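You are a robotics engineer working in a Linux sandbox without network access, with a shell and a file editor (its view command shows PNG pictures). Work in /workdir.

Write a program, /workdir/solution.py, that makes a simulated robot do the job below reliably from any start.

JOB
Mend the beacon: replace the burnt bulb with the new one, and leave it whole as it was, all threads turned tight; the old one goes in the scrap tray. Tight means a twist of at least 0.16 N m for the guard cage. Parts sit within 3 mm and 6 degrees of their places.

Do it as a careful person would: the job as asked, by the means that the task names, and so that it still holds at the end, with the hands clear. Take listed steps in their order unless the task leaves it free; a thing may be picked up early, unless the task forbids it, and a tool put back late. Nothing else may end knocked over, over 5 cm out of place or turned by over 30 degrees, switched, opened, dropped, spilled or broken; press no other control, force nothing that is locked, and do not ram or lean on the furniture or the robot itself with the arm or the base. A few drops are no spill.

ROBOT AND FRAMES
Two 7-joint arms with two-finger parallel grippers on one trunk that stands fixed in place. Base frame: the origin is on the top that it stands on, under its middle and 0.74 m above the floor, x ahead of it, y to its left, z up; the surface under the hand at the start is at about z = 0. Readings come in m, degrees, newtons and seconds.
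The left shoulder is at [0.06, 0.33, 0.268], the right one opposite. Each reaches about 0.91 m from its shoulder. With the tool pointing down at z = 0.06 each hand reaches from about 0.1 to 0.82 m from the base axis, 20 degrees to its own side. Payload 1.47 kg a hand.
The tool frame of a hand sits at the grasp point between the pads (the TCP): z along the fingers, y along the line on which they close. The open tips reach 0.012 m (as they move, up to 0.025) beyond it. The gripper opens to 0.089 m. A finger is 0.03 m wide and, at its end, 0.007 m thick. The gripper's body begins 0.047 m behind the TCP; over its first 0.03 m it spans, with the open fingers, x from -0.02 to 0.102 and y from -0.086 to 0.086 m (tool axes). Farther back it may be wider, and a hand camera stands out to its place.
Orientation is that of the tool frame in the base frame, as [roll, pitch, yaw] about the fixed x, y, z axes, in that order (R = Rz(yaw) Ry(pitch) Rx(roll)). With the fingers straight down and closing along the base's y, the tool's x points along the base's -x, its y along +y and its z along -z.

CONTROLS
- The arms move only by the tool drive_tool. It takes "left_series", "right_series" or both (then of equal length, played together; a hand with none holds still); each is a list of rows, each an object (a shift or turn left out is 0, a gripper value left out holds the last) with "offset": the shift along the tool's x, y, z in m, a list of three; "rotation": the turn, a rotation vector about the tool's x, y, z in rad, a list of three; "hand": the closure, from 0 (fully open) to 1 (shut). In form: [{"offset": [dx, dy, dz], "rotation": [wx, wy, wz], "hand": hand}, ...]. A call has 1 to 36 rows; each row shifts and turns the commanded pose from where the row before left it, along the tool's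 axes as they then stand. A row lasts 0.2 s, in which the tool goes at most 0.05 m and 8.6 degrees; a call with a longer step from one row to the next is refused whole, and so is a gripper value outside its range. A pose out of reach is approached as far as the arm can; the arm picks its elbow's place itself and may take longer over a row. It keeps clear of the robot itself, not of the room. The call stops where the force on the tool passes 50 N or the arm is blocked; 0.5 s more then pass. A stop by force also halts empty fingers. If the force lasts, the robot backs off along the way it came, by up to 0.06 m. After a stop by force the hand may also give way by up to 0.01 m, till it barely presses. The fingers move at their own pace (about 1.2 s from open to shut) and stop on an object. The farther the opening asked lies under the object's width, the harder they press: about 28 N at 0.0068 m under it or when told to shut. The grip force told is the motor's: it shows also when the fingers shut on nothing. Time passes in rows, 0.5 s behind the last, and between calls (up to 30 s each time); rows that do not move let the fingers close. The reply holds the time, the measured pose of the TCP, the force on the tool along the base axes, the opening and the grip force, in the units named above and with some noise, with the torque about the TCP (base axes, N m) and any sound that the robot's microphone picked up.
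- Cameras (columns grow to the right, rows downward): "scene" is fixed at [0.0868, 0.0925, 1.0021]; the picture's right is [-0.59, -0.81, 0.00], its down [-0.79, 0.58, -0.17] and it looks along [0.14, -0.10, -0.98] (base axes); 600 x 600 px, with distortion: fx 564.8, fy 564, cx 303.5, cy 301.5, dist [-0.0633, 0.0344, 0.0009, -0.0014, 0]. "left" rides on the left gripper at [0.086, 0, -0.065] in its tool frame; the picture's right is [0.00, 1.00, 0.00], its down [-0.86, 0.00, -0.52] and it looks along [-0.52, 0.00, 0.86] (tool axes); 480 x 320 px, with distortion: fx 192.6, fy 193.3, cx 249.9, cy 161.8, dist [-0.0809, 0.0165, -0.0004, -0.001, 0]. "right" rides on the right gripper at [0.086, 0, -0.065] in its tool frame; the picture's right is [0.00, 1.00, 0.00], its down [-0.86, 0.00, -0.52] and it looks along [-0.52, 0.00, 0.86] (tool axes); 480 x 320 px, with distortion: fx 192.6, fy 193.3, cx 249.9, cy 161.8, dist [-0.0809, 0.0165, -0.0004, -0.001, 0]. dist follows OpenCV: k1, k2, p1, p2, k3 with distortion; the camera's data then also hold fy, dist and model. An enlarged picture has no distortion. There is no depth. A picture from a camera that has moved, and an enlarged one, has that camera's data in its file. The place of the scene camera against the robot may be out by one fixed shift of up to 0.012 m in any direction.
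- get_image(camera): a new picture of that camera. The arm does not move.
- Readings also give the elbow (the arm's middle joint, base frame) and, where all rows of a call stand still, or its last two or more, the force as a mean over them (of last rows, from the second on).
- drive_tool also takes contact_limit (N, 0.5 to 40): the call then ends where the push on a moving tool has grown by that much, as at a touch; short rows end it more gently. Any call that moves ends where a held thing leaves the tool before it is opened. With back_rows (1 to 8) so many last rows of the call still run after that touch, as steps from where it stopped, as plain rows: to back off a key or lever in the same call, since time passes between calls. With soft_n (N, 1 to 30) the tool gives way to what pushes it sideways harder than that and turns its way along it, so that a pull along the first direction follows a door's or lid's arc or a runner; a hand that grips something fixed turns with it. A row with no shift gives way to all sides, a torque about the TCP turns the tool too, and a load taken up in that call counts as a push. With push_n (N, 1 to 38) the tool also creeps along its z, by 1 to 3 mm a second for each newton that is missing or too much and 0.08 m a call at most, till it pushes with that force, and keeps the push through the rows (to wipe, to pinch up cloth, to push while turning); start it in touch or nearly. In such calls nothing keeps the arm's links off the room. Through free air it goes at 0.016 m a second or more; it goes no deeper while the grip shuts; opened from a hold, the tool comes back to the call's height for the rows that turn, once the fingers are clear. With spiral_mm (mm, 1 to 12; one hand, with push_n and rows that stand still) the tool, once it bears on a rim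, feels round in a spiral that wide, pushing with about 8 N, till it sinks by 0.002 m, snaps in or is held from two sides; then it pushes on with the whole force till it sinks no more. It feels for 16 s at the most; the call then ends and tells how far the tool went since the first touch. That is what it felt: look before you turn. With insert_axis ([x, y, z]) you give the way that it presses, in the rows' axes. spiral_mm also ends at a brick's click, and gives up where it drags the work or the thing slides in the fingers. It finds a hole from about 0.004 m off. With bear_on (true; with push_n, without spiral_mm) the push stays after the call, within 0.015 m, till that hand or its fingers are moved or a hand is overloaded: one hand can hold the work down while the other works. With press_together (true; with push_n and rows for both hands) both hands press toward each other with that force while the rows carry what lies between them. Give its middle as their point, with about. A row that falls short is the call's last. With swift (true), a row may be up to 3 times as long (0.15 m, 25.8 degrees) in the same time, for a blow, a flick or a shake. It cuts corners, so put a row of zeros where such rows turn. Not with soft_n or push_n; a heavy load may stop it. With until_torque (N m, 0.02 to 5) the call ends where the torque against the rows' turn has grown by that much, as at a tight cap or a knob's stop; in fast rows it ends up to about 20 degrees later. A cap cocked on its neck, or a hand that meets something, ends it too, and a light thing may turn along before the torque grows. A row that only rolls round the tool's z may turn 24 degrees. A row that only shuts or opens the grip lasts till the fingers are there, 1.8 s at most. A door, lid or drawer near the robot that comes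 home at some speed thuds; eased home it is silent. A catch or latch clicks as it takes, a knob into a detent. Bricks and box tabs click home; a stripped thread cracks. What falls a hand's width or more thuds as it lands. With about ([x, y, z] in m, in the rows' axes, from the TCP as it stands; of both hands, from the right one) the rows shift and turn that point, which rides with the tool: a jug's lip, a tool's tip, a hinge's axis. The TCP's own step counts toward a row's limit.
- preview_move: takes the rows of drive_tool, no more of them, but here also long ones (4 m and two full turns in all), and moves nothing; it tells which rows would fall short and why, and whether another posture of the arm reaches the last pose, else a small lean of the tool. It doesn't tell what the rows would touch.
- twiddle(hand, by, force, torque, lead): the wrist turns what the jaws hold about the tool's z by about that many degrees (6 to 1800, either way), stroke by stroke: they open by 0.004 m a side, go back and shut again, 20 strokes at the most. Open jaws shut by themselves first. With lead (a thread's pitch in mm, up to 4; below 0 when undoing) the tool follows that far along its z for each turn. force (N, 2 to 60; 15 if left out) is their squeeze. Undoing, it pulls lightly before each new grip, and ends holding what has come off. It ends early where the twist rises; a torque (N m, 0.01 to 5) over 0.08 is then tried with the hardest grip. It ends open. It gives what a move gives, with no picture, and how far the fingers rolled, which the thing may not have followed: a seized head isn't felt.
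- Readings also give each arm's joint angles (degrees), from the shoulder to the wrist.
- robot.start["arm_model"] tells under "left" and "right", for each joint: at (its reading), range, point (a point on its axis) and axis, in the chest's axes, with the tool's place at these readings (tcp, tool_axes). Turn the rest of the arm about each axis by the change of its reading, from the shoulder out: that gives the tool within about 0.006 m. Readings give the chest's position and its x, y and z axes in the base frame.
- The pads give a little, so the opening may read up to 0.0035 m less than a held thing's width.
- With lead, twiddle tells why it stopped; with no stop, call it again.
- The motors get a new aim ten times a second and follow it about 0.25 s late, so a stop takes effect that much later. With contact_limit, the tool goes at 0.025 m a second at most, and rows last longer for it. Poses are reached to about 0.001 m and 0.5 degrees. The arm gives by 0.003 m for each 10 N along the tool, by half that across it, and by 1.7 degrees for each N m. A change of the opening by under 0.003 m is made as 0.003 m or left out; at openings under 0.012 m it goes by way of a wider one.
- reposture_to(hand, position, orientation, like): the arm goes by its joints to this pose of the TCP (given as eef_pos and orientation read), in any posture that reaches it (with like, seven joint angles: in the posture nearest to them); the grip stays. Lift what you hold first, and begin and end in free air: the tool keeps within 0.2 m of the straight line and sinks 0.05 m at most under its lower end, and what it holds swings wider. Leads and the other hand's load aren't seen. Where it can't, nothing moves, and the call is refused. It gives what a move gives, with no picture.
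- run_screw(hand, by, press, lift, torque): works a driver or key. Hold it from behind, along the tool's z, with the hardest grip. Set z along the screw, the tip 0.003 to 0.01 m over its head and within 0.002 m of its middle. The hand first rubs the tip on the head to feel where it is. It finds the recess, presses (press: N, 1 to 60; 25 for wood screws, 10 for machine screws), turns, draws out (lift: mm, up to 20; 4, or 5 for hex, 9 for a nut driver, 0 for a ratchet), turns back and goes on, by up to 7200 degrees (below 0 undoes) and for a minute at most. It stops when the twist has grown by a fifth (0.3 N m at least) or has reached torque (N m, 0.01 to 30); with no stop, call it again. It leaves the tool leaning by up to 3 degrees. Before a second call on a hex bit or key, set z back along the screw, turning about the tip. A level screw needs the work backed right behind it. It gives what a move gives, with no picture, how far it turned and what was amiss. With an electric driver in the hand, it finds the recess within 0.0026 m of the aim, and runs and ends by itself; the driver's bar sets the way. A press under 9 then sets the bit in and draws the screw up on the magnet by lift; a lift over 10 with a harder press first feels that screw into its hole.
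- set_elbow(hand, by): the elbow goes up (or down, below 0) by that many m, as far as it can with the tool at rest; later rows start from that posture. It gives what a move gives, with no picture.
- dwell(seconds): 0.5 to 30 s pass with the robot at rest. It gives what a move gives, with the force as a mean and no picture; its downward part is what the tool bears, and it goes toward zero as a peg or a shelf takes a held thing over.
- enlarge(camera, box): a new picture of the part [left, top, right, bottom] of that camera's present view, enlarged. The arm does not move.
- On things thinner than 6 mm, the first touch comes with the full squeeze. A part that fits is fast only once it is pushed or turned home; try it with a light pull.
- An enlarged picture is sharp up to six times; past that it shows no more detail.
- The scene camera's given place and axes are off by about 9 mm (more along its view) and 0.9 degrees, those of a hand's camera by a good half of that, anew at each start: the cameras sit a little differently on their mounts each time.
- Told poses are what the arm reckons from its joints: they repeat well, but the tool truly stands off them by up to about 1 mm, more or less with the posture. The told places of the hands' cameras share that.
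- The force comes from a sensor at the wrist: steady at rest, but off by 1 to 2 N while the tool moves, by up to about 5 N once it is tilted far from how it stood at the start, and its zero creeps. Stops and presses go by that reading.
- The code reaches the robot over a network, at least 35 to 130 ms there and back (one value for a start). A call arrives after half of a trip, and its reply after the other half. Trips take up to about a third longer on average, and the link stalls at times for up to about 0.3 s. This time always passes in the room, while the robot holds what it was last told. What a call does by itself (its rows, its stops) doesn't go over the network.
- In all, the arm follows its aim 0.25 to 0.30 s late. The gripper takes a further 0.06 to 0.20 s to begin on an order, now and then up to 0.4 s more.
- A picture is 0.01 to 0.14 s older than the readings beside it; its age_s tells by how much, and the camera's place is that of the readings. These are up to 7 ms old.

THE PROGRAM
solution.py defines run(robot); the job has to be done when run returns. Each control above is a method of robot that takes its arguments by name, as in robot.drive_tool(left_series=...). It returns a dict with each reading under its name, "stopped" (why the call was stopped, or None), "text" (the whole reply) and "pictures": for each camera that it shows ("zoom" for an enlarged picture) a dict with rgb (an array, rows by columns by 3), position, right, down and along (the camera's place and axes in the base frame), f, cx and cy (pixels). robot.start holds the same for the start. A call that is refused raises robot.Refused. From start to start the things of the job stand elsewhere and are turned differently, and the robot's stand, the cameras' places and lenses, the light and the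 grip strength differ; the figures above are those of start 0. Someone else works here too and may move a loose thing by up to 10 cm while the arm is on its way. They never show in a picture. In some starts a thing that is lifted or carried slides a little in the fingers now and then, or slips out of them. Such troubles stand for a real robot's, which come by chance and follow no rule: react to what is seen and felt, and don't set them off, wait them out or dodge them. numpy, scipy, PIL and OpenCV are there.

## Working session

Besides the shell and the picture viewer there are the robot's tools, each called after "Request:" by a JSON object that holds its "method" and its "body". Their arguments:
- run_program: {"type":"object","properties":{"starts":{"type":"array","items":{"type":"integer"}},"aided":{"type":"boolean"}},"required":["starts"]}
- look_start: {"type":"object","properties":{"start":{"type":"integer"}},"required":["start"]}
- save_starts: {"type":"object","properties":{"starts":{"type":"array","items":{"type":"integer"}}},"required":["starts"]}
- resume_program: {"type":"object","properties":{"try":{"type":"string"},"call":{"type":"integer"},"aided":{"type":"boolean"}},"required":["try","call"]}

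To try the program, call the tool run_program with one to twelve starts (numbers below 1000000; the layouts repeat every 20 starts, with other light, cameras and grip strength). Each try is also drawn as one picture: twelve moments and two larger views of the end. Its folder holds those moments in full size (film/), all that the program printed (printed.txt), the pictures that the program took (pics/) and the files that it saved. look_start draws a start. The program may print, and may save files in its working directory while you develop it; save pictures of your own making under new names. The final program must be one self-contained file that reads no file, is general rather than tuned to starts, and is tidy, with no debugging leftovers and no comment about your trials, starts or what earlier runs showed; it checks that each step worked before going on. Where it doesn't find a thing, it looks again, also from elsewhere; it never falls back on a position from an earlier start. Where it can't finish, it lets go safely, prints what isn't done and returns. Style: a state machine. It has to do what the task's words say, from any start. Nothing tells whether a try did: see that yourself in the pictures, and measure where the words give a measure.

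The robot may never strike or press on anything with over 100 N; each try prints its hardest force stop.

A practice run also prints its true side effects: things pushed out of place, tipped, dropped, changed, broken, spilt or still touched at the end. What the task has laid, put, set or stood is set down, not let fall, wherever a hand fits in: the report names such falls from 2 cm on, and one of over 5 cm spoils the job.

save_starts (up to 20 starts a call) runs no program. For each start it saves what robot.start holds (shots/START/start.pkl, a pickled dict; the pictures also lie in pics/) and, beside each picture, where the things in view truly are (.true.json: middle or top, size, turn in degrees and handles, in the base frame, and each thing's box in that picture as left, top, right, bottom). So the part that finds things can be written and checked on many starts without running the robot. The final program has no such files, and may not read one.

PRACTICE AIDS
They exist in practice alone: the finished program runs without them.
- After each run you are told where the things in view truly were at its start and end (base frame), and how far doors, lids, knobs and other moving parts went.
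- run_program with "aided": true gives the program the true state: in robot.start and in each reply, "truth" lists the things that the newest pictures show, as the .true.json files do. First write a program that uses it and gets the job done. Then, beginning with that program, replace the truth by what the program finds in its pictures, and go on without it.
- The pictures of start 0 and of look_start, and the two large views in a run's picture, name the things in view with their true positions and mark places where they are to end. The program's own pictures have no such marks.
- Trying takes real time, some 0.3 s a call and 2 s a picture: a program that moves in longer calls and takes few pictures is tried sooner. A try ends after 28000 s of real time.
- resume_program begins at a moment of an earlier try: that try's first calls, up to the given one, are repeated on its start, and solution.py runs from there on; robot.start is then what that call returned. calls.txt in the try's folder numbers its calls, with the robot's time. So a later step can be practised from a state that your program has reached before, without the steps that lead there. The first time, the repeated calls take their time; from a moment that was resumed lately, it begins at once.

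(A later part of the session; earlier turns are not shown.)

```bash
cd /workdir; cat src/f_plan.py; cat src/e_arm.py
```

```text
# ---------------------------------------------------------------- where the hand may go

GAP = 0.022             # how much wider than a part the jaws open
STANDOFF = 0.075        # from where the hand looks at a part before it takes it
LOWEST_FLIGHT = 0.11    # above anything loose, wherever it may have been moved
NEAREST = 0.18          # no part is taken nearer to the robot's edge of the table
SHOVE = 0.02            # how far past a part's middle the fingers go when they push it
MAX_LEAN = 62


class Option(collections.namedtuple("Option", "cost hover pose")):
    """A pose for the hand, with the hover from which it is reached in a straight line."""

    def shifted(self, shift):
        return Option(self.cost, shifted(self.hover, shift), shifted(self.pose, shift))


def stops(costs_and_poses):
    return [Option(cost, pose, pose) for cost, pose in costs_and_poses]


def vantages(arm, spot, height):
    """Poses from which the camera looks down on the spot, or on a place near it."""
    options, out = [], (spot - arm.shoulder) * (1, 1, 0)
    for pull in (0, 0.06, 0.12, 0.2):
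        eye = spot * (1, 1, 0) + unit(out) * np.clip(0.42 - np.linalg.norm(out), -pull, pull) + height * UP
        for yaw in range(-150, 181, 30):
            pose = turned("z", yaw) @ DOWN @ turned("y", 20)
            options.append((abs(yaw) + 1000 * pull, shifted(pose, eye - (pose @ arm.camera)[:3, 3])))
    return stops(options)


def closeups(point, yaws=range(0, 360, 20)):
    """Poses from which the camera has a close view of the point."""
    return stops((1000 * z, hand_pose(point + z * UP, yaw)) for z, yaw in grid([0.11, 0.17], yaws))


def grasps(part, where, to_stand):
    """Ways to take a part that is at the pose `where`. One that lies is best taken so that it can be stood up."""
    floor, shallower = part.floor, between(0, 0.015, 0.003)
    if tilt(where) < 35:
        spins, swings, shallower = range(90, 450, 60 if part.sides else 20), [0], [0]
    elif tilt(where) < 145:
        spins, swings = bearing(where[2]) + np.array([0, 180]), range(-90, 91, 15)
    else:       # on its head, only a round part can be taken: by its foot, so that it can be laid down
        spins, swings, floor, shallower = [] if part.sides else range(0, 360, 30), (-120, 120), -0.003, [0.004]
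    options = []
    for spin, swing, short in grid(spins, swings, shallower):
        height = floor + 0.012 * np.cos(np.radians(swing)) + 0.015 * abs(np.sin(np.radians(swing)))
        pinch = where @ turned("z", spin) @ frame(height * UP) @ DOWN @ turned("y", swing)
        pose = pinch @ frame((0, 0, 0.012 - finger_reach(part.width) - short))
        lean = 180 - tilt(pose)
        if lean < MAX_LEAN:
            hand = apply(inverse(where) @ pose, hand_points(part.width))
            awkward = to_stand and (abs(swing) > MAX_LEAN or hand[:, 2].min() < 0.006)
            cost = lean + abs(swing) * to_stand + 6000 * short + 500 * awkward
            options.append(Option(cost, pose @ frame((0, 0, -STANDOFF)), pose))
    return options


def parking_spots(arm, bench, near, blocked):
    """Free places on the table as (cost, point), the best first; blocked are poses where the hand met something."""
    spots = grid(between(NEAREST, 0.62, 0.02), span(0.62, 0.02), [0])
    spots = spots[(np.abs(apart(spots, arm.shoulder) - 0.45) < 0.17) & (apart(spots, arm.shoulder * (1, -1, 1)) > 0.28)]
    points = np.vstack([thing.points() for thing in bench.things()])
    room = cKDTree(np.vstack([points] + [pose[:3, 3] for pose in blocked])[:, :2]).query(spots[:, :2])[0]
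    if points[:, 2].max() > 0.2:    # high enough to meet the wrist
        room = np.minimum(room, cKDTree(points[points[:, 2] > 0.2, :2]).query(spots[:, :2])[0] - 0.1)
    costs = 1000 * (apart(spots, near) + 2.5 * np.maximum(0, 0.11 - room))
    return [(costs[k], spots[k]) for k in np.argsort(costs) if room[k] > 0.06][:12]


class Pilot:
    """Takes the working hand, with the points of its load, from place to place."""

    def __init__(self, arm, bench):
        self.arm, self.bench = arm, bench
        self.load, self.blocked = np.zeros((0, 3)), []
        self.berth = np.array([0.42, np.copysign(0.58, arm.shoulder[1]), 0.36])

    def route(self, goal):
        """Poses that lead up, over all things, and down to the goal."""
        arm, heights = self.arm, self.bench.heights(0.016)
        body, step = np.vstack([hand_points(arm.opening), self.load]), 0.02 if len(self.load) else 0.03
        across = [arm.aim] + arc(arm.aim, goal, step, arm.turn_to(goal)[0], arm.shoulder)
        needed = np.array([max(0, 0.03 - heights.clearance(points), LOWEST_FLIGHT - points[:, 2].min())
                           for points in (apply(pose, body) for pose in across)])
        rows = np.arange(len(across))
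        across = [shifted(pose, (needed - 0.3 * step * np.abs(rows - row)).max() * UP)
                  for row, pose in enumerate(across)]
        return way(arm.aim, across[0], step) + across[1:] + way(across[-1], goal, step)

    def appraiser(self, part):
        """A function that gives an option's full cost: infinite where the hand has no room to open round the part."""
        arm, hand = self.arm, hand_points(self.arm.opening)
        close, wide = (self.bench.heights(margin, but=part) for margin in (0.004, 0.016))
        if part is not None:
            hand = hand_points(part.width + GAP) + (finger_reach(part.width) - finger_reach(part.width + GAP)) * UP

        def appraise(option):
            turn, wrist = arm.turn_to(option.hover)
            points = np.vstack([apply(option.pose + s * (option.hover - option.pose), hand) for s in (0, 0.3, 0.6, 1)])
            if abs(wrist) > 160 or close.clearance(points) < 0.002:
                return np.inf
            out = apply(option.hover, (0, 0, -0.25)) - arm.shoulder
            strain = max(0, np.linalg.norm(out) - 0.64, 0.22 - np.hypot(*out[:2]), 0.1 - out[0])
            tried = sum(within(option.pose, pose, 0.015, 25) for pose in self.blocked)
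            return (option.cost + abs(turn) / 3 + 3 * max(0, abs(wrist) - 115) + 3000 * strain
                    + 70 * (wide.clearance(points) < 0.002) + 100 * tried)

        return appraise

    def placings(self, part, hold, spots, hover, home_yaw=None):
        """Ways to set a held part down on one of the (cost, point) spots, with its foot first brought to `hover`.

        It is stood up if the hold allows, else laid where a better hold can be had. With home_yaw it goes back as
        it was.
        """
        swing, appraise, options = np.degrees(np.arctan2(hold[0, 2], -hold[2, 2])), self.appraiser(part), []
        for lying in (False, True):
            lean = swing - np.copysign(part.lying, swing) if lying else swing
            hand = DOWN @ turned("y", lean if abs(lean) > 2 else 0)
            yaw = 0 if home_yaw is None else home_yaw - bearing((hand @ hold)[:3, 0])
            for spin in range(-180, 180, 30 if home_yaw is None else 60) if abs(lean) < MAX_LEAN else []:
                pose = turned("z", yaw + spin) @ hand
                base = np.r_[part.middle(pose @ hold)[:2], part.points(pose @ hold)[:, 2].min()]
                pose = shifted(pose, -base if lying else -(pose @ hold)[:3, 3])
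                regrasps = sorted(grasps(part, pose @ hold, True), key=lambda grasp: grasp.cost)[:12] if lying else []
                for cost, spot in spots:
                    if lying:
                        cost += 400 + min([1500] + [appraise(grasp.shifted(spot)) for grasp in regrasps])
                    elif home_yaw is not None and not part.sides:
                        cost += abs(spin)
                    options.append(Option(cost, shifted(pose, (hover - spot[2]) * UP), pose).shifted(spot))
        return options

    def shoves(self, part):
        """Poses for the shut fingers beside a part, from which a push takes it to where it is easier to grasp."""
        others = np.vstack([thing.points() for thing in self.bench.things(but=part)])
        tree, heights = cKDTree(others[others[:, 2] > 0.005, :2]), HeightMap(others, 0.004)
        appraise, holds = self.appraiser(part), grasps(part, part.pose, True)
        middle, points, options = part.middle(), part.points()[::5], []
        for ahead in circle(1, 0, np.radians(15)):
            shift = ahead * (SHOVE + 0.01 - ((points - middle) @ ahead).min())
            if (middle + shift)[0] < min(NEAREST, middle[0]):
                continue
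            room = np.mean([min(tree.query((points + s * shift)[:, :2])[0].min(), 0.03) for s in (0.2, 0.6, 1)])
            cost = min([1000] + [appraise(hold.shifted(shift)) for hold in holds]) - 20000 * room
            for back, share, turn in grid(between(0.025, 0.085, 0.01), (0.7, 1.35), range(0, 360, 90)):
                pose = hand_pose(middle * (1, 1, share) - back * ahead + finger_reach(0) * UP, bearing(ahead) + turn)
                hand = apply(pose, hand_points(0.0))
                if all(heights.clearance(hand + s * ahead) > 0.002 for s in between(0, back + SHOVE, 0.02)):
                    options.append(Option(cost + 1000 * back, shifted(pose, STANDOFF * UP), pose))
        return options

    def choose(self, options, part=None):
        """The cheapest option that leaves the hand room and is in reach; or None."""
        appraise = self.appraiser(part)
        for score, option in best([(-appraise(option), option) for option in options], 12):
            if score > -np.inf and self.arm.reaches(self.route(option.hover) + way(option.hover, option.pose, 0.05)):
                return option
        return None

    def go(self, options, part=None):
        """Travels to the hover of the best option; gives that option, or None if there is none."""
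        option = self.choose(options, part)
        if option:
            self.arm.follow(self.route(option.hover))
        return option

    def stand_over(self, spot, height=0.42):
        return self.go(vantages(self.arm, np.asarray(spot), height))

    def two_views(self, point):
        """Close views of a point from two sides, as far as they can be had."""
        views, yaws = [], np.arange(0, 360, 20)
        for _ in range(2):
            if self.go(closeups(point, yaws)):
                views.append(self.arm.look(point, 0.075))
                yaws = yaws[np.abs(wrap(yaws - yaw_and_swing(self.arm.aim)[0])) > 90]
        return views

    def park(self):
        """Leaves the bench to the other arm."""
        return self.go(stops((0, hand_pose(self.berth, yaw)) for yaw in range(0, 360, 30)))

    def stand_down(self):
        """Parks the arm, however cramped it is, in a posture fit for new work; gives whether it got there."""
        if not self.park():
            self.arm.move(at_height(self.arm.aim, self.berth[2]))
        self.arm.ease_posture(self.berth)
        return apart(self.arm.pose[:3, 3], self.berth) < 0.05
# ---------------------------------------------------------------- the arm

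WIDEST = 0.0888
DOWN = frame(rotation=np.diag([-1.0, 1.0, -1.0]))
HAND_BOXES = np.array([((0.02, -0.022, -0.1), (0.102, 0.022, -0.047)),      # camera
                       ((-0.042, -0.06, -0.2), (0.042, 0.06, -0.08))])      # gripper body


class Interrupted(Exception):
    """A move was stopped unexpectedly, or the held part is gone."""


def hand_pose(position, yaw, swing=np.zeros(3)):
    """The fingers down at this yaw, then swung by a rotation vector."""
    return twist(np.r_[position, swing]) @ turned("z", yaw) @ DOWN


def yaw_and_swing(pose):
    swing = unit(np.cross(pose[:3, 2], UP)) * np.radians(180 - tilt(pose))
    return bearing(-(twist(np.r_[0, 0, 0, -swing]) @ pose)[:2, 0]), swing


def gap(a, b):
    """The distance and the angle between two poses."""
    return np.linalg.norm(a[:3, 3] - b[:3, 3]), np.degrees(Rotation.from_matrix(a[:3, :3].T @ b[:3, :3]).magnitude())


def within(a, b, distance, degrees):
    return np.less(gap(a, b), (distance, degrees)).all()


def way(start, goal, step, turn=None):
    """Poses that lead from start to goal in a straight line; turn is the change of yaw, if not the shortest."""
    (yaw, swing), (end_yaw, end_swing) = yaw_and_swing(start), yaw_and_swing(goal)
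    turn = wrap(end_yaw - yaw) if turn is None else turn
    rows = max(1, gap(start, goal)[0] / step, (abs(turn) + np.degrees(np.linalg.norm(end_swing - swing))) / 7.5)
    return [hand_pose(start[:3, 3] + s * (goal[:3, 3] - start[:3, 3]), yaw + s * turn, swing + s * (end_swing - swing))
            for s in between(0, 1, 1 / rows)[1:]]


def arc(start, goal, step, turn, pivot):
    """Like way(), but swinging round the pivot as seen from above."""
    ends = [(pose[:3, 3] - pivot) * (1, 1, 0) for pose in (start, goal)]
    (near, far), sweep = np.linalg.norm(ends, axis=1), wrap(bearing(ends[1]) - bearing(ends[0]))
    length = np.linalg.norm([far - near, max(near, far) * np.radians(sweep), (goal - start)[2, 3]])
    poses = way(start, goal, step * (gap(start, goal)[0] + MM) / (length + MM), turn)
    for s, pose in zip(np.linspace(0, 1, len(poses) + 1)[1:], poses):
        pose[:2, 3] = (pivot + apply(turned("z", s * sweep), unit(ends[0])) * (near + s * (far - near)))[:2]
    return poses


def as_rows(poses):
    steps = [inverse(a) @ b for a, b in zip(poses, poses[1:])]
    return [{"offset": step[:3, 3].round(8).tolist(),
             "rotation": Rotation.from_matrix(step[:3, :3]).as_rotvec().round(8).tolist()} for step in steps]


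@functools.lru_cache
def hand_points(opening):
    """Points that fill the hand and ring the wrist, in the tool frame."""
    points = [circle(radius, z, 0.015) for radius, z in grid([0.06, 0.09, 0.12], [-0.2, -0.23, -0.26])]
    for low, high in np.vstack([finger_boxes(opening), HAND_BOXES]):
        points.append(grid(*(between(a, b, 0.008 if high[2] > -0.02 else 0.02) for a, b in zip(low, high))))
    return np.vstack(points)


class Arm:
    """One arm with its gripper and camera. `aim` is the pose that it was last sent to."""

    def __init__(self, robot, side):
        model = robot.start["arm_model"][side]
        self.robot, self.side, self.reply = robot, side, robot.start
        self.shoulder = np.add(robot.start["chest position"], model["point"][0])
        self.wrist_sense = np.sign(model["axis"][6][2])
        self.first_posture = list(self.read("joint angles"))
        self.offset, self.twist_zero = np.zeros(3), 0.0     # corrections to the readings
        self.aim, self.opening, self.squeezing = self.pose, WIDEST, False
        self.first_yaw = yaw_and_swing(self.aim)[0] - bearing(self.aim[:3, 3] - self.shoulder)
        self.lens = robot.start["pictures"][side]
        self.camera = inverse(self.pose) @ camera_pose(self.lens)
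        self.mount, self.grey, self.beacon = np.eye(4), None, None

    def read(self, name):
        return self.reply[f"{self.side}_{name}"]

    @property
    def pose(self):
        rotation = Rotation.from_euler("xyz", self.read("orientation"), degrees=True)
        return frame(self.read("eef_pos") + self.offset, rotation.as_matrix())

    @property
    def wrist(self):
        """The last joint's angle, counted so that it grows with the hand's yaw."""
        return self.wrist_sense * self.read("joint angles")[6]

    @property
    def twist(self):
        return self.read("wrist_torque")[2] - self.twist_zero

    def tare(self):
        self.twist_zero += self.twist

    def holds(self):
        return self.squeezing and self.read("gripper_width") > self.opening + 0.002

    def turn_to(self, goal):
        """The change of yaw that takes the hand to the goal with the wrist within its range, and its angle there."""
        here, there = (bearing(apply(pose, (0, 0, -0.25)) - self.shoulder) for pose in (self.aim, goal))
        change = wrap(yaw_and_swing(goal)[0] - yaw_and_swing(self.aim)[0])
        wrist = self.wrist + change - wrap(there - here)
        return change + wrap(wrist) - wrist, wrap(wrist)

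    def reaches(self, poses):
        rows = as_rows([self.aim] + poses[::-1 - len(poses) // 30][::-1])
        return "every row is in reach" in self.robot.preview_move(**{f"{self.side}_series": rows})["text"]

    def _drive(self, poses, **stops):
        """Runs through the poses; gives whether one of the stops ended the move."""
        for first in range(0, len(poses), 36):
            start, batch = self.aim, poses[first:first + 36]
            self.reply = self.robot.drive_tool(**{f"{self.side}_series": as_rows([start] + batch)}, **stops)
            self.aim, stopped = batch[-1], self.reply["stopped"]
            dropped = self.squeezing and (not self.holds() or "left the tool" in str(stopped))
            felt = bool(stopped and stops and not dropped)
            if "push_n" in stops or felt:
                line = start[:3, 2] if "push_n" in stops else unit(self.aim[:3, 3] - start[:3, 3])
                self.aim = shifted(self.aim, line * ((self.pose - self.aim)[:3, 3] @ line))
            if (stopped and not (felt and "contact_limit" in stops)) or not self._arrives():
                self.aim = self.pose
            if dropped:
                self.squeezing = False
                raise Interrupted("the part has left the fingers")
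            if stopped and not felt:
                raise Interrupted(stopped)
            if felt:
                return True
        return False

    def _arrives(self):
        """Gives a lagging arm time to catch up with its aim; gives whether it has."""
        for _ in range(5):
            before = self.pose
            if within(self.aim, before, 0.0015, 0.8):
                return True
            self.reply = self.robot.dwell(seconds=0.5)
            if within(before, self.pose, 0.0004, 0.2):
                break
        return False

    def follow(self, poses):
        """Runs through the poses and comes to rest."""
        self._drive(poses + poses[-1:] * 2)

    def move(self, goal, step=0.02):
        self.follow(way(self.aim, goal, step))

    def feel(self, goal, force, step=0.0025):
        """Moves slowly until the push has grown by the force; gives whether it has."""
        return self._drive(way(self.aim, goal, step), contact_limit=force)

    def feel_round(self):
        """Presses lightly and feels round in a spiral until what is held sinks into its hole."""
        self._drive([self.aim] * 3, push_n=4, spiral_mm=4)

    def roll(self, degrees, rise=0.0, step=20, **stops):
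        """Turns a hand that points down anticlockwise, as seen from above."""
        motion = -np.array([0, 0, rise, 0, 0, np.radians(degrees)])
        return self._drive([self.aim @ twist(s * motion) for s in between(0, 1, step / max(abs(degrees), 1))[1:]],
                           **stops)

    def back_off(self, distance):
        self.move(self.aim @ frame((0, 0, -distance)), 0.012)

    def set_opening(self, opening):
        if opening != self.opening:
            self.reply = self.robot.drive_tool(**{f"{self.side}_series": [{"hand": 1 - opening / WIDEST}]})
        self.opening, self.squeezing = opening, False

    def squeeze(self, width):
        """Shuts on a thing of about this width; gives whether it is between the jaws."""
        self.set_opening(width - 0.009)
        self.squeezing = -0.004 < self.read("gripper_width") - width < 0.005
        return self.squeezing

    def ease_posture(self, position):
        """Goes by its joints, through free air, to the posture like the first one that has the hand there."""
        pose = hand_pose(position, self.first_yaw + bearing(position - self.shoulder))
        angles = Rotation.from_matrix(pose[:3, :3]).as_euler("xyz", degrees=True)
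        try:
            self.reply = self.robot.reposture_to(hand=self.side, position=position.tolist(),
                                                 orientation=angles.tolist(), like=self.first_posture)
            self.aim = self.pose
        except self.robot.Refused:
            pass

    def look(self, point=None, half=None):
        """A view of all that the camera sees, or of what lies within `half` of the point.

        The picture tells the hand's pose more finely than the readings do, so the next move starts from that.
        """
        size = np.array(self.lens["rgb"].shape[1::-1])
        box = np.r_[0, 0, size]
        if point is not None:
            x, y, depth = apply(inverse(self.pose @ self.camera @ self.mount), point)
            ray, depth = np.array([x, y]) / max(depth, 0.03), max(depth, 0.03)
            bend = 1 + np.polyval(np.r_[self.lens["dist"][1::-1], 0], min(ray @ ray, 2))
            centre = np.clip(self.lens["f"] * ray * bend + (self.lens["cx"], self.lens["cy"]), 20, size - 20)
            reach = self.lens["f"] * half / depth * size / size[1]
            box = np.r_[np.maximum(centre - reach, 0), np.minimum(centre + reach, size)]
        picture = self.robot.enlarge(camera=self.side, box=box.round().astype(int).tolist())["pictures"]["zoom"]
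        self.aim = camera_pose(picture) @ inverse(self.camera)
        self.offset += (self.aim - self.pose)[:3, 3]
        view = View(picture, self.mount, self.aim, self.read("gripper_width"), None if point is None else self.grey)
        self.grey = view.grey if self.grey is None else self.grey
        return view
```

```bash
cd /workdir; cat src/a_geometry.py src/d_bench.py; cat dev/harness.py dev/drops.py dev/brief.sh dev/resume.sh dev/plib.py dev/t18.py
```

```text
"""Mends the beacon: takes it apart, swaps the bulb, and builds it up again with the cage turned tight.

Things are found by fitting models of their edges to the pictures of the hand's camera. A state machine moves one
part at a time and decides on each move from where the parts were last seen, so a part that has been shifted or has
slipped is simply found again and dealt with from where it is.
"""
import collections
import copy
import enum
import functools
import itertools

import cv2
import numpy as np
from scipy.spatial import cKDTree
from scipy.spatial.transform import Rotation

MM = 0.001
UP = np.array([0.0, 0.0, 1.0])


# ---------------------------------------------------------------- geometry

def unit(v):
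    return v / np.maximum(np.linalg.norm(v, axis=-1, keepdims=True), 1e-12)


def frame(position=(0, 0, 0), rotation=None):
    """A 4 x 4 pose."""
    pose = np.eye(4)
    pose[:3, 3] = position
    if rotation is not None:
        pose[:3, :3] = rotation
    return pose


def inverse(pose):
    return frame(-pose[:3, :3].T @ pose[:3, 3], pose[:3, :3].T)


def apply(pose, points):
    return np.asarray(points) @ pose[:3, :3].T + pose[:3, 3]


def turned(axis, degrees):
    return frame(rotation=Rotation.from_euler(axis, degrees, degrees=True).as_matrix())


def twist(x):
    """The pose for a shift x[:3] and a rotation vector x[3:]."""
    return frame(x[:3], Rotation.from_rotvec(x[3:6]).as_matrix())


def shifted(pose, shift):
    return frame(shift) @ pose


def at_height(pose, z):
    return shifted(pose, (z - pose[2, 3]) * UP)


def angle_between(a, b):
    return np.degrees(np.arccos(np.clip(unit(a) @ unit(b), -1, 1)))


def tilt(pose):
    return angle_between(pose[:3, 2], UP)


def plumb(pose):
    """The pose with its tilt taken out."""
    return frame(pose[:3, 3]) @ turned("z", bearing(pose[:3, 0]))


def bearing(v):
    return np.degrees(np.arctan2(v[1], v[0]))


def apart(a, b):
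    """The distance between points as seen from above."""
    return np.linalg.norm(np.asarray(a)[..., :2] - np.asarray(b)[..., :2], axis=-1)


def wrap(angle, period=360):
    return (angle + period / 2) % period - period / 2


def grid(*ranges):
    return np.array(list(itertools.product(*ranges)), float)


def span(half, step):
    return np.arange(-round(half / step), round(half / step) + 1) * step


def between(low, high, step):
    return np.linspace(low, high, int(np.ceil(abs(high - low) / step)) + 1)


def circle(radius, z, step):
    a = between(0, 2 * np.pi, step / max(radius, step))[:-1]
    return np.c_[radius * np.cos(a), radius * np.sin(a), np.full(len(a), z)]


# ---------------------------------------------------------------- the things on the bench

PITCH, THREAD = 0.002, 0.006    # of the cage's thread: its rise per turn and in all
CELL = 0.004                    # of the height map
MAP_CORNER, MAP_SIZE = np.array([-0.3, -1.0]), np.array([350, 500])


class Thing:
    def __init__(self, name, shape, colour):
        self.name, self.shape, self.colour = name, shape, colour
        self.pose = None

    def points(self, pose=None):
        return apply(self.pose if pose is None else pose, self.shape.cloud)


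class Part(Thing):
    """A loose part, with its origin in the middle of its foot and z along its axis.

    width: between the jaws; floor: how near its foot the fingers may come; seat: its foot's height in the beacon;
    lying: its tilt when it lies on its side; sides: 6, or 0 for a round part.
    """

    def __init__(self, name, shape, colour, width, floor, seat, lying, sides):
        super().__init__(name, shape, colour)
        self.width, self.floor, self.seat, self.lying, self.sides = width, floor, seat, lying, sides
        self.height = shape.cloud[:, 2].max()
        self.shaded = Thing(name, shape, None)      # in the hand's shadow its colour tells nothing

    def middle(self, pose=None):
        return apply(self.pose if pose is None else pose, self.height / 2 * UP)

    def flipped(self, pose):
        """The pose end for end."""
        return pose @ frame(self.height * UP) @ turned("y", 180)

    def attitudes(self, tilts):
        """The part's poses at these tilts in all headings, resting on z = 0 with its middle over the origin."""
        poses = []
        for angle in tilts:
            for heading in range(0, 360, 15) if angle % 180 else [0]:
                for spin in range(0, 60, 30 if angle % 180 else 15) if self.sides else [0]:
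                    pose = turned("z", heading) @ turned("y", angle) @ turned("z", spin)
                    poses.append(shifted(pose, -np.r_[self.middle(pose)[:2], self.points(pose)[:, 2].min()]))
        return poses


class HeightMap:
    """How high things stand over the table, widened by a margin."""

    def __init__(self, points, margin):
        heights = np.zeros(MAP_SIZE, np.float32)
        np.maximum.at(heights, self._cells(points), points[:, 2])
        size = 2 * round(margin / CELL) + 1
        self.heights = cv2.dilate(heights, cv2.getStructuringElement(cv2.MORPH_ELLIPSE, (size, size)))

    @staticmethod
    def _cells(points):
        return tuple(np.clip((points[:, :2] - MAP_CORNER) / CELL, 0, MAP_SIZE - 1).astype(int).T)

    def clearance(self, points):
        return np.min(points[:, 2] - self.heights[self._cells(points)])


class Bench:
    """What is known of the things. The pose of a part is None while it is held."""

    def __init__(self):
        self.beacon = Thing("beacon", beacon_shape(), "orange")
        self.tray = Thing("scrap tray", tray_shape(), "red")
        self.leaflet = Thing("leaflet", leaflet_shape(), "paper")
        self.cage = Part("guard cage", cage_shape(), "steel", 0.032, 0.081, 0.058, 96, 6)
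        self.dome = Part("dome", dome_shape(), "red", 0.051, 0.030, 0.058, 90, 0)
        self.collar = Part("holding collar", collar_shape(), "blue", 0.041, 0.012, 0.0625, 90, 0)
        self.burnt = Part("burnt bulb", bulb_shape(), "dark", 0.0217, 0.022, 0.058, 97, 6)
        self.bulb = Part("new bulb", bulb_shape(), "light", 0.0217, 0.022, 0.058, 97, 6)
        self.parts = [self.burnt, self.bulb, self.collar, self.dome, self.cage]

    def things(self, but=None):
        return [t for t in (self.beacon, self.tray, self.leaflet, *self.parts) if t.pose is not None and t is not but]

    def others(self, thing, point):
        """(shape, pose) of what may hide a thing that is at this point."""
        return [(t.shape, t.pose) for t in self.things(but=thing)
                if t.shape.solids and apart(t.pose[:3, 3], point) < 0.16]

    def heights(self, margin, but=None):
        return HeightMap(np.vstack([np.zeros((1, 3))] + [t.points() for t in self.things(but)]), margin)

    def socket(self, z=0.0):
        return shifted(self.beacon.pose, z * UP)

    def place_beacon(self, pose):
        """Corrects the beacon's pose, and with it those of the parts on it."""
        for part in self.stack():
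            part.pose = pose @ inverse(self.beacon.pose) @ part.pose
        self.beacon.pose = pose

    def on_beacon(self, part):
        return part.pose is not None and apart(part.middle(), self.socket()[:3, 3]) < 0.045 and part.middle()[2] > 0.06

    def stack(self):
        """The parts on the beacon, innermost first."""
        return [part for part in self.parts if self.on_beacon(part)]

    def top(self):
        return max(thing.points()[:, 2].max() for thing in [self.beacon] + self.stack())

    def on_thread(self):
        """Whether the cage rests on its thread or is screwed on."""
        cage = self.cage
        return (self.on_beacon(cage) and apart(cage.pose[:3, 3], self.socket()[:3, 3]) < 0.004
                and cage.pose[2, 3] < cage.seat + THREAD + 0.003)

    def seated(self, part):
        return (part.pose is not None and tilt(part.pose) < 4
                and np.linalg.norm(part.pose[:3, 3] - self.socket(part.seat)[:3, 3]) < 0.0028)

    def in_tray(self, part):
        if part.pose is None:
            return False
        points = apply(inverse(self.tray.pose), part.points())
        return (np.abs(points[:, :2]) < (0.076, 0.061)).all() and points[:, 2].min() < 0.012

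    def note(self, part, pose):
        """Records where a part was seen, without the slight errors of height and tilt that pictures leave."""
        if tilt(pose) < 5:
            pose = plumb(pose if pose[2, 3] > 0.003 else at_height(pose, 0))
        part.pose = pose
        if part is self.cage and self.on_thread():
            part.pose = frame(self.socket(pose[2, 3])[:3, 3], plumb(pose)[:3, :3])

    def find_flat(self, view, thing, yaws):
        """The likeness and pose of a thing that stays flat on the table."""
        nearest = self.beacon.pose[0, 3] + 0.08 if thing is self.leaflet else 0.05
        places = grid(between(nearest, 0.85, 0.007), span(0.65, 0.007), [0])
        v, u, _ = view.locate(places)
        patch = cv2.morphologyEx(view.colours[thing.colour].astype(np.uint8), cv2.MORPH_OPEN, np.ones((3, 3)))
        places = places[cv2.dilate(patch, np.ones((25, 25)))[v, u] > 0]
        if not len(places):
            return 0.0, None
        if thing is not self.beacon:
            view = view.silhouettes(thing.colour)
        centre = places.mean(axis=0)
        rough = scan([view], thing, [shifted(turned("z", yaw), centre) for yaw in yaws], places - centre, 0.012)
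        high = 10 if thing is self.beacon else HELD     # the beacon is found before the camera's place is measured
        likeness, pose = best([refine([view], thing, pose, (10, 10, high, HELD, HELD, 4), reaches=2 * COARSE)
                               for _, pose in best(rough, 4)])[0]
        return likeness, at_height(pose, 0)

    def candidates(self, view, part, centre, radius, tilts):
        """Places round the centre, on the table or on the beacon, where the view seems to show the part."""
        rough, poses = [], part.attitudes(tilts)
        shifts = grid(span(0.03, 0.003), span(0.03, 0.003), [0])
        tall = HeightMap(np.vstack([t.points() for t in (self.beacon, self.leaflet) if t.pose is not None]), 0)
        for tile in centre * (1, 1, 0) + grid(span(radius, 0.06), span(radius, 0.06), [0]):
            if view.locate(tile)[2]:
                found = scan([view], part, [shifted(p, tile) for p in poses], shifts, 0.004, self.others(part, tile))
                rough += best([f for f in found if tall.clearance(part.middle(f[1])[None]) > -0.01])
        socket = self.socket(part.seat)[:3, 3]
        if 0 in tilts and apart(socket, centre) < radius:
            shifts = grid(span(0.015, 0.003), span(0.015, 0.003), between(0, 0.06, 0.004))
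            for poses in (part.attitudes([0]), part.attitudes([20, part.lying])):
                rough += best(scan([view], part, [shifted(p, socket) for p in poses], shifts, 0.004,
                                   self.others(part, socket)))
        return best([self.settle([view], part, pose) for score, pose in best(rough, 6) if score > LIKELY], 3)

    def settle(self, views, part, pose, reaches=COARSE):
        """Refines a part's pose; one view tells little of its height and tilt."""
        high, lean = (0.7, 1.5) if len(views) == 1 else (5, 8)
        others = self.others(part, pose[:3, 3])
        return refine(views, part, pose, (5, 5, high, lean, lean, 10), others, frame(part.middle(pose)), reaches)

    def pinpoint(self, views, part, pose):
        """The likeness and pose, at any tilt, of a part that is near this pose in views from different sides."""
        def judged(start):
            fit = self.settle(views, part, start)[1]
            return np.mean([refine([view], part, fit, (1, 1, 1, 0.3, 0.3, 1), others)[0] for view in views]), fit

        def tried(poses, rise):
            shifts = grid(span(0.02, 0.004), span(0.02, 0.004), span(rise, 0.004))
            return [judged(found) for _, found in best(scan(views, part, poses, shifts, 0.0045, others), 6)]

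        middle, others = part.middle(pose), self.others(part, pose[:3, 3])
        results = [judged(pose)]
        for tilts, rise in (((0, 180), 0.045), ((12, 25, 42, 60, 78, part.lying, 105, 122, 138, 155), 0.018)):
            if best(results)[0][0] < PLAIN:
                results += tried([shifted(p, middle - part.middle(p)) for p in part.attitudes(tilts)], rise)
        if not part.sides:      # the two ends of a round part look much alike
            results += tried([part.flipped(best(results)[0][1])], 0.018)
        return best(results)[0]

    def confirm(self, view, part):
        """The likeness and pose of a part that should be about where it was seen."""
        others = self.others(part, part.pose[:3, 3])
        spins = [turned("z", spin) for spin in ([0, 12, 24, 36, 48] if part.sides else [0])]
        shifts, expected = grid(span(0.024, 0.002), span(0.024, 0.002), [0]), []
        if self.on_beacon(part):
            shifts = grid(span(0.004, 0.002), span(0.004, 0.002), span(0.014, 0.002))
            homes = [self.socket(part.seat) @ spin for spin in spins]
            home = best(scan([view], part, homes, np.zeros((1, 3)), 0.002, others))[0][1]
            expected = [refine([view], part, home, (0.5, 0.5, 0.3, 0.3, 0.3, 5), others)]
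        rough = scan([view], part, [part.pose @ spin for spin in spins], shifts, 0.003, others)
        starts = [part.pose] + [pose for _, pose in best(rough, 3)]
        likeness, pose = prefer(expected, [self.settle([view], part, pose, COARSE[2:]) for pose in starts])
        if not part.sides and not self.on_beacon(part):
            return prefer([(likeness, pose)], [self.settle([view], part, part.flipped(pose), FINE)])
        return likeness, pose

    def between_jaws(self, view, part):
        """The likeness and pose of a part that the open hand stands round."""
        return refine([view], part.shaded, part.pose, (3, 3, 0.7, 1.5, 1.5, 5), self.others(part, part.pose[:3, 3]),
                      frame(part.middle()), COARSE[2:])

    def in_hand(self, view, part, hold):
        """The likeness and the pose in the tool frame of a held part, which may have slid and swung."""
        pinch, pose = view.tool @ frame((0, 0, 0.012)), view.tool @ hold
        others, shaded = self.others(part, pinch[:3, 3]), part.shaded
        spins = [turned("z", spin) for spin in ([0, 15, 30, 45] if part.sides else [0])]
        slides = between(-0.012, 0.036, 0.001)

        def fits(swings, across, count):
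            poses = [pinch @ turned("y", swing) @ inverse(pinch) @ pose @ spin for swing in swings for spin in spins]
            shifts = grid(across, [0], slides) @ view.tool[:3, :3].T
            return [found for _, found in best(scan([view], shaded, poses, shifts, 0.002, others), count)]

        def swung(start):
            return refine([view], shaded, start, (2, 0.3, 3, 0.7, 3, 3), others, pinch, COARSE[2:])

        straight = [refine([view], shaded, start, (0.4, 0.3, 2, 0.2, 0.2, 3), others, pinch)
                    for start in [pose] + fits([0], [0], 2)]
        askew = [swung(best(straight)[0][1])]
        if best(straight + askew)[0][0] < PLAIN:
            askew += [swung(start) for start in fits(span(36, 6), span(0.014, 0.002), 4)]
        likeness, pose = prefer(straight, askew)
        return likeness, inverse(view.tool) @ pose

    def sight_beacon(self, view, load):
        """Corrects the beacon's place by a view past the load, a (shape, pose) pair."""
        others = [load] + [(part.shape, part.pose) for part in self.stack()]
        likeness, pose = refine([view], self.beacon, self.beacon.pose, (1, 1, HELD, HELD, HELD, HELD), others)
        if likeness > SURE:
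            self.place_beacon(plumb(at_height(pose, 0)))

    def calibrate(self, views):
        """Fits the camera's mount and the beacon's pose to views from all sides; gives the likeness and both."""
        beacon, stack = self.beacon, [(part.shape, part.pose) for part in self.stack()]
        shifts, seen = grid(span(0.03, 0.003), span(0.03, 0.003), span(0.015, 0.005)), []
        for view in views:
            rough = scan([view], beacon, [beacon.pose], shifts, 0.004, stack)[0][1]
            seen += list(refine([view], beacon, rough, (5, 5, 5, 0.5, 0.5, 2), stack, reaches=COARSE)[1][:3, 3])
        slopes = np.vstack([np.c_[-view.pose[:3, :3], np.eye(3, 2)] for view in views])
        first = np.linalg.lstsq(slopes, seen, rcond=None)[0]        # the camera's shift and the beacon's place
        start, camera = frame((*first[3:], 0), beacon.pose[:3, :3]), views[0].mount @ frame(first[:3])

        def placed(z):
            return lambda x: (start @ twist([x[6], x[7], z, 0, 0, x[8]]), camera @ twist(x[:6]))

        spread = [0.004, 0.004, 0.008, 0.01, 0.01, 0.01, 0.004, 0.004, 0.02]
        sights = [(view, beacon.shape, stack, placed(0)) for view in views]
        if self.seated(self.cage):
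            sights += [(view, self.cage.shape, stack[:-1], placed(self.cage.seat)) for view in views]
        x = adjust(sights, spread, np.r_[0.01, 0.008, 0.006, COARSE, FINE[-2:]])
        pose, mount = placed(0)(x)
        return min(view.likeness(beacon, pose, stack) for view in views), mount, pose




# ======================= dev harness (not part of the final program)
import pickle, time, traceback
_LOG = open('log.txt', 'w'); _SHOTS = []; _S = {'truth': {}, 'n': 0, 't': 0}
_NAMES = {'guard cage': 'guard cage', 'dome': 'beacon dome', 'holding collar': 'holding collar', 'burnt bulb': 'burnt bulb', 'new bulb': 'bulb', 'scrap tray': 'scrap tray', 'leaflet': 'leaflet'}
def _log(*a): print(f"[{_S['n']:3d} {_S['t']:6.1f}]", *a, file=_LOG, flush=True)
def _v(x): return '(' + ' '.join(f'{1000*a:.1f}' for a in x) + ')'
def _p(thing, pose):
    if pose is None: return 'None'
    m = thing.middle(pose) if isinstance(thing, Part) else pose[:3, 3]
    s = f'{_v(m)} tilt {tilt(pose):.1f} yaw {bearing(pose[:3,0]):.0f}'
    t = _S['truth'].get(_NAMES.get(thing.name))
    if t: s += f" ERR {_v((m - t['centre'])[:3 if isinstance(thing, Part) else 2])} true tilt {t.get('tilt')} yaw {t.get('yaw')}"
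    return s
class _Robot:
    def __init__(s, r): s._r = r; s.start = r.start; s.Refused = r.Refused
    def __getattr__(s, name):
        def call(**kw):
            r = getattr(s._r, name)(**kw); _S['n'] += 1; _S['t'] = r.get('t', _S['t'])
            if r.get('pictures') and name == 'enlarge':
                _S['truth'] = {t['name']: t for t in r.get('truth', []) if 'centre' in t}
            if name == 'preview_move':
                if 'every row is in reach' not in r['text']: _log('   preview:', r['text'][:160].replace('\n', ' '))
            elif name == 'dwell': _log('   dwell', _v(r['left_eef_pos']), _v(r['right_eef_pos']))
            elif name != 'enlarge':
                h = 'left' if 'left_series' in kw or kw.get('hand') == 'left' else 'right'
                extra = [l[:110] for l in r['text'].split('\n') if not l.startswith(('left_', 'right_', 'chest', 't:', 'truth', 'left joints', 'right joints')) and l and l[:30] not in str(r['stopped'])]
                opts = {k: v for k, v in kw.items() if 'series' not in k}
                if r['stopped'] or extra or opts or _VERBOSE or _S.get('state') in ('unscrew', 'tighten'):
                    _log(f"   {h[0]} {len(kw.get(h+'_series', []))} {opts} p={_v(r[h+'_eef_pos'])} F={r[h+'_wrist_force']} Tz={r[h+'_wrist_torque'][2]} w={r[h+'_gripper_width']} j7={r[h+'_joint angles'][6]} e={r[h+'_elbow'][2]:.2f} {str(r['stopped'] or '')[:50]} {extra or ''}")
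            return r
        return call
_VERBOSE = False
MAX_MOVES = 18
def _wrap(cls, name, show):
    f = getattr(cls, name)
    def g(self, *a, **k):
        t0 = time.process_time(); r = f(self, *a, **k)
        _log(f'  {name} #{len(_SHOTS)-1} {time.process_time()-t0:.1f}s', show(self, r, *a, **k)); return r
    setattr(cls, name, g)
_wrap(Bench, 'find_flat', lambda s, r, v, t, y: f'{t.name} {r[0]:.2f} {_p(t, r[1])}')
_wrap(Bench, 'confirm', lambda s, r, v, p: f'{p.name} {r[0]:.2f} {_p(p, r[1])}')
_wrap(Bench, 'between_jaws', lambda s, r, v, p: f'{p.name} {r[0]:.2f} {_p(p, r[1])}')
_wrap(Bench, 'pinpoint', lambda s, r, v, p, q: f'{p.name} {r[0]:.2f} {_p(p, r[1])}')
_wrap(Bench, 'in_hand', lambda s, r, v, p, h: f'{p.name} {r[0]:.2f} hold {_v(r[1][:3,3])} swing {180-tilt(r[1]):.1f} | {_p(p, v.tool @ r[1])}')
_wrap(Bench, 'candidates', lambda s, r, v, p, *a: f'{p.name} {a[2]} ' + ' | '.join(f'{q:.2f} {_p(p, P)}' for q, P in r))
_wrap(Bench, 'calibrate', lambda s, r, v: f'{len(v)} views {r[0]:.2f} mount {_v(r[1][:3,3])} {np.degrees(Rotation.from_matrix(r[1][:3,:3]).as_rotvec()).round(2)} beacon {_p(s.beacon, r[2])}')
_wrap(Bench, 'sight_beacon', lambda s, r, *a: _p(s.beacon, s.beacon.pose))
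_view_init = View.__init__
def _keep(self, picture, mount, tool, opening, grey=None):
    _view_init(self, picture, mount, tool, opening, grey)
    job = _S.get('job')
    _SHOTS.append(dict(picture=dict(picture), mount=mount, tool=tool, opening=opening, grey=self.grey, truth=_S['truth'], state=_S.get('state'),
                       poses={t.name: t.pose.copy() for t in job.bench.things()}, part=job.part and job.part.name, hold=None if job.hold is None else job.hold.copy()))
View.__init__ = _keep
def _trace(name):
    f = getattr(Job, name)
    def g(self, *a):
        _S['state'] = name
        if not a: _snap(self, name)
        _log(name.upper(), self.part.name if self.part else '', self.goal.name if self.goal else '', self.arm.side, 'elbow', _v(self.arm.read('elbow')), *a); return f(self, *a)
    setattr(Job, name, g)
for _n, _f in list(vars(Job).items()):
    if callable(_f) and _n not in ('__init__', 'run', 'next_move', 'see_hold', 'regrip', 'doubt', 'verify', 'guesses', 'locate_flat', 'decide', 'tray_stayed'): _trace(_n)
_SNAPS = []
def _snap(job, state):
    arms = {p.arm.side: dict(arm={k: copy.deepcopy(v) for k, v in vars(p.arm).items() if k not in ('robot', 'reply', 'lens')}, load=p.load, blocked=list(p.blocked)) for p in (job.pilot, job.idle)}
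    b = job.bench
    _SNAPS.append(dict(n=_S['n'], state=state, arms=arms, side=job.arm.side, poses={t.name: t.pose.copy() for t in b.things()}, part=job.part and job.part.name, goal=job.goal and job.goal.name,
                       doubted={p.name: copy.copy(v) for p, v in job.doubted.items()}, plain={k: copy.deepcopy(v) for k, v in vars(job).items() if k not in ('bench', 'pilot', 'idle', 'part', 'goal', 'doubted')}))
def _restore(robot, snap):
    start = dict(robot.start); start['pictures'] = {k: dict(v, rgb=np.zeros((320, 480, 3), np.uint8)) for k, v in snap['lenses'].items()}
    r = _Robot(robot); r.start = start; job = Job(r); b = job.bench
    if snap['side'] != job.arm.side: job.pilot, job.idle = job.idle, job.pilot
    for p in (job.pilot, job.idle):
        d = snap['arms'][p.arm.side]; vars(p.arm).update(d['arm']); p.load, p.blocked = d['load'], d['blocked']
    things = {t.name: t for t in (b.beacon, b.tray, b.leaflet, *b.parts)}
    for n, pose in snap['poses'].items(): things[n].pose = pose
    vars(job).update(snap['plain']); job.part = things.get(snap['part']); job.goal = snap['goal'] and Goal[snap['goal']]
    job.doubted = {things[n]: v for n, v in snap['doubted'].items()}; _S['n'] = snap['n']
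    return job
_RESUME = None
def _first(job, state): return state
def run(robot):
    job = _S['job'] = _restore(robot, _RESUME) if _RESUME else Job(_Robot(robot))
    try:
        if _RESUME:
            def once():
                del job.survey
                return _first(job, getattr(job, _RESUME['state']))
            job.survey = once
        job.run()
    except Exception: _log(traceback.format_exc()); raise
    finally:
        _log('END moves', job.moves, 'upsets', job.upsets, 'handovers', job.handovers, 'twist', job.twist, 'trouble', job.trouble, 'cpu', round(time.process_time()))
        pickle.dump(_SHOTS, open('shots.pkl', 'wb'))
        pickle.dump(dict(snaps=_SNAPS, lenses={p.arm.side: {k: v for k, v in p.arm.lens.items() if k != 'rgb'} for p in (job.pilot, job.idle)}), open('snaps.pkl', 'wb'))

# ---- dev only: lets go of the held part at random moments of a carry
MAX_MOVES = 32
_follow = Arm.follow
_D = {}
def _butter(self, poses):
    job = _S['job']
    if not _D:
        _D['rng'] = np.random.default_rng(int(abs(self.robot.start['left_eef_pos'][0]) * 1e4 + abs(self.robot.start['right_eef_pos'][1]) * 1e7))
        _D['at'] = set(_D['rng'].choice(_CARRIES, _NDROPS, replace=False).tolist()); _D['n'] = -1
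    if _S.get('state') == 'carry' and self.squeezing and len(poses) > 3:
        _D['n'] += 1
        if _D['n'] in _D['at']:
            k = int(_D['rng'].integers(1, len(poses) - 1))
            _follow(self, poses[:k])
            if _D['rng'].random() < 0.5: _follow(self, way(self.aim, shifted(self.aim @ turned('y', _D['rng'].uniform(15, 45)), 0.01 * UP), 0.02)); poses = [self.aim] * len(poses)
            _log('DROP', job.part.name, _p(job.part, self.pose @ job.hold))
            self.robot.drive_tool(**{f'{self.side}_series': [{'hand': 1 - (job.part.width + 0.008) / WIDEST}]})
            self.robot.dwell(seconds=0.5)
            self.reply = self.robot.drive_tool(**{f'{self.side}_series': [{'hand': 1 - self.opening / WIDEST}]})
            poses = poses[k:k + 1]
    return _follow(self, poses)
Arm.follow = _butter
_CARRIES, _NDROPS = 9, 2
#!/bin/bash
# brief.sh RUN : condensed log
grep -vE "dwell|^\[.*\]    [lr] [0-9]+ \{\}|DESCEND|AIM_OFF|RELEASE|CHECK|LIFT|CARRY|LOWER|contact_limit': (5|12|8|3)\} .*[0-9]  $" /workdir/runs/$1/log.txt | sed -E 's/ true tilt/ tt/; s/stopped in row ([0-9]+) \((left|right) hand\):/STOP\1/; s/the force on the to//; s/contact_limit/cl/' | cut -c1-${2:-150}
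#!/bin/bash
# resume.sh RUN CALL STATE [extra.py]: builds solution.py so that it goes on from that snapshot
cd /workdir; python3 - "$@" <<'PY'
import sys,pickle,base64
d=pickle.load(open(f'runs/{sys.argv[1]}/snaps.pkl','rb'))
s=next(s for s in d['snaps'] if s['n']==int(sys.argv[2]) and s['state']==sys.argv[3]); s['lenses']=d['lenses']
t=f"\nimport base64\n_RESUME = pickle.loads(base64.b64decode({base64.b64encode(pickle.dumps(s))!r}))\n"
if len(sys.argv)>4: t+=open(sys.argv[4]).read()
open('dev/_resume.py','w').write(t)
PY
dev/build.sh harness.py _resume.py
from show import *
for f in ('e_arm','f_plan'): exec(open(f'/workdir/src/{f}.py').read())
def snaps(r): return pickle.load(open(f'/workdir/runs/{r}/snaps.pkl','rb'))['snaps']
def bench_snap(s):
    b=Bench()
    for t in (b.beacon,b.tray,b.leaflet,*b.parts): t.pose=s['poses'].get(t.name)
    return b
from plib import *
for r in ('037_start100','037_start102','037_start106','037_start108','037_start110','037_start101','037_start111','037_start109'):
    n=0
    for s in snaps(r):
        if s['state']!='make_room': continue
        n+=1
        if n>4: break
        b=bench_snap(s); part=part_of(b,s['part'])
        hand = hand_points(part.width + GAP) + (finger_reach(part.width) - finger_reach(part.width + GAP)) * UP
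        opts=grasps(part,part.pose,s['goal']!='TRAY'); why=collections.Counter()
        maps={t.name:HeightMap(t.points(),0.004) for t in b.things(but=part)}; maps['table']=HeightMap(np.zeros((1,3)),0)
        for o in opts:
            pts=np.vstack([apply(o.pose + k * (o.hover - o.pose), hand) for k in (0, 0.3, 0.6, 1)])
            bad=tuple(k for k,m in maps.items() if m.clearance(pts)<0.002)
            why[('table',) if 'table' in bad else bad]+=1
        print(r,s['n'],part.name,(part.middle()*1000).round(),round(tilt(part.pose)),'head',round(bearing(part.pose[:3,2])),dict(why))
```

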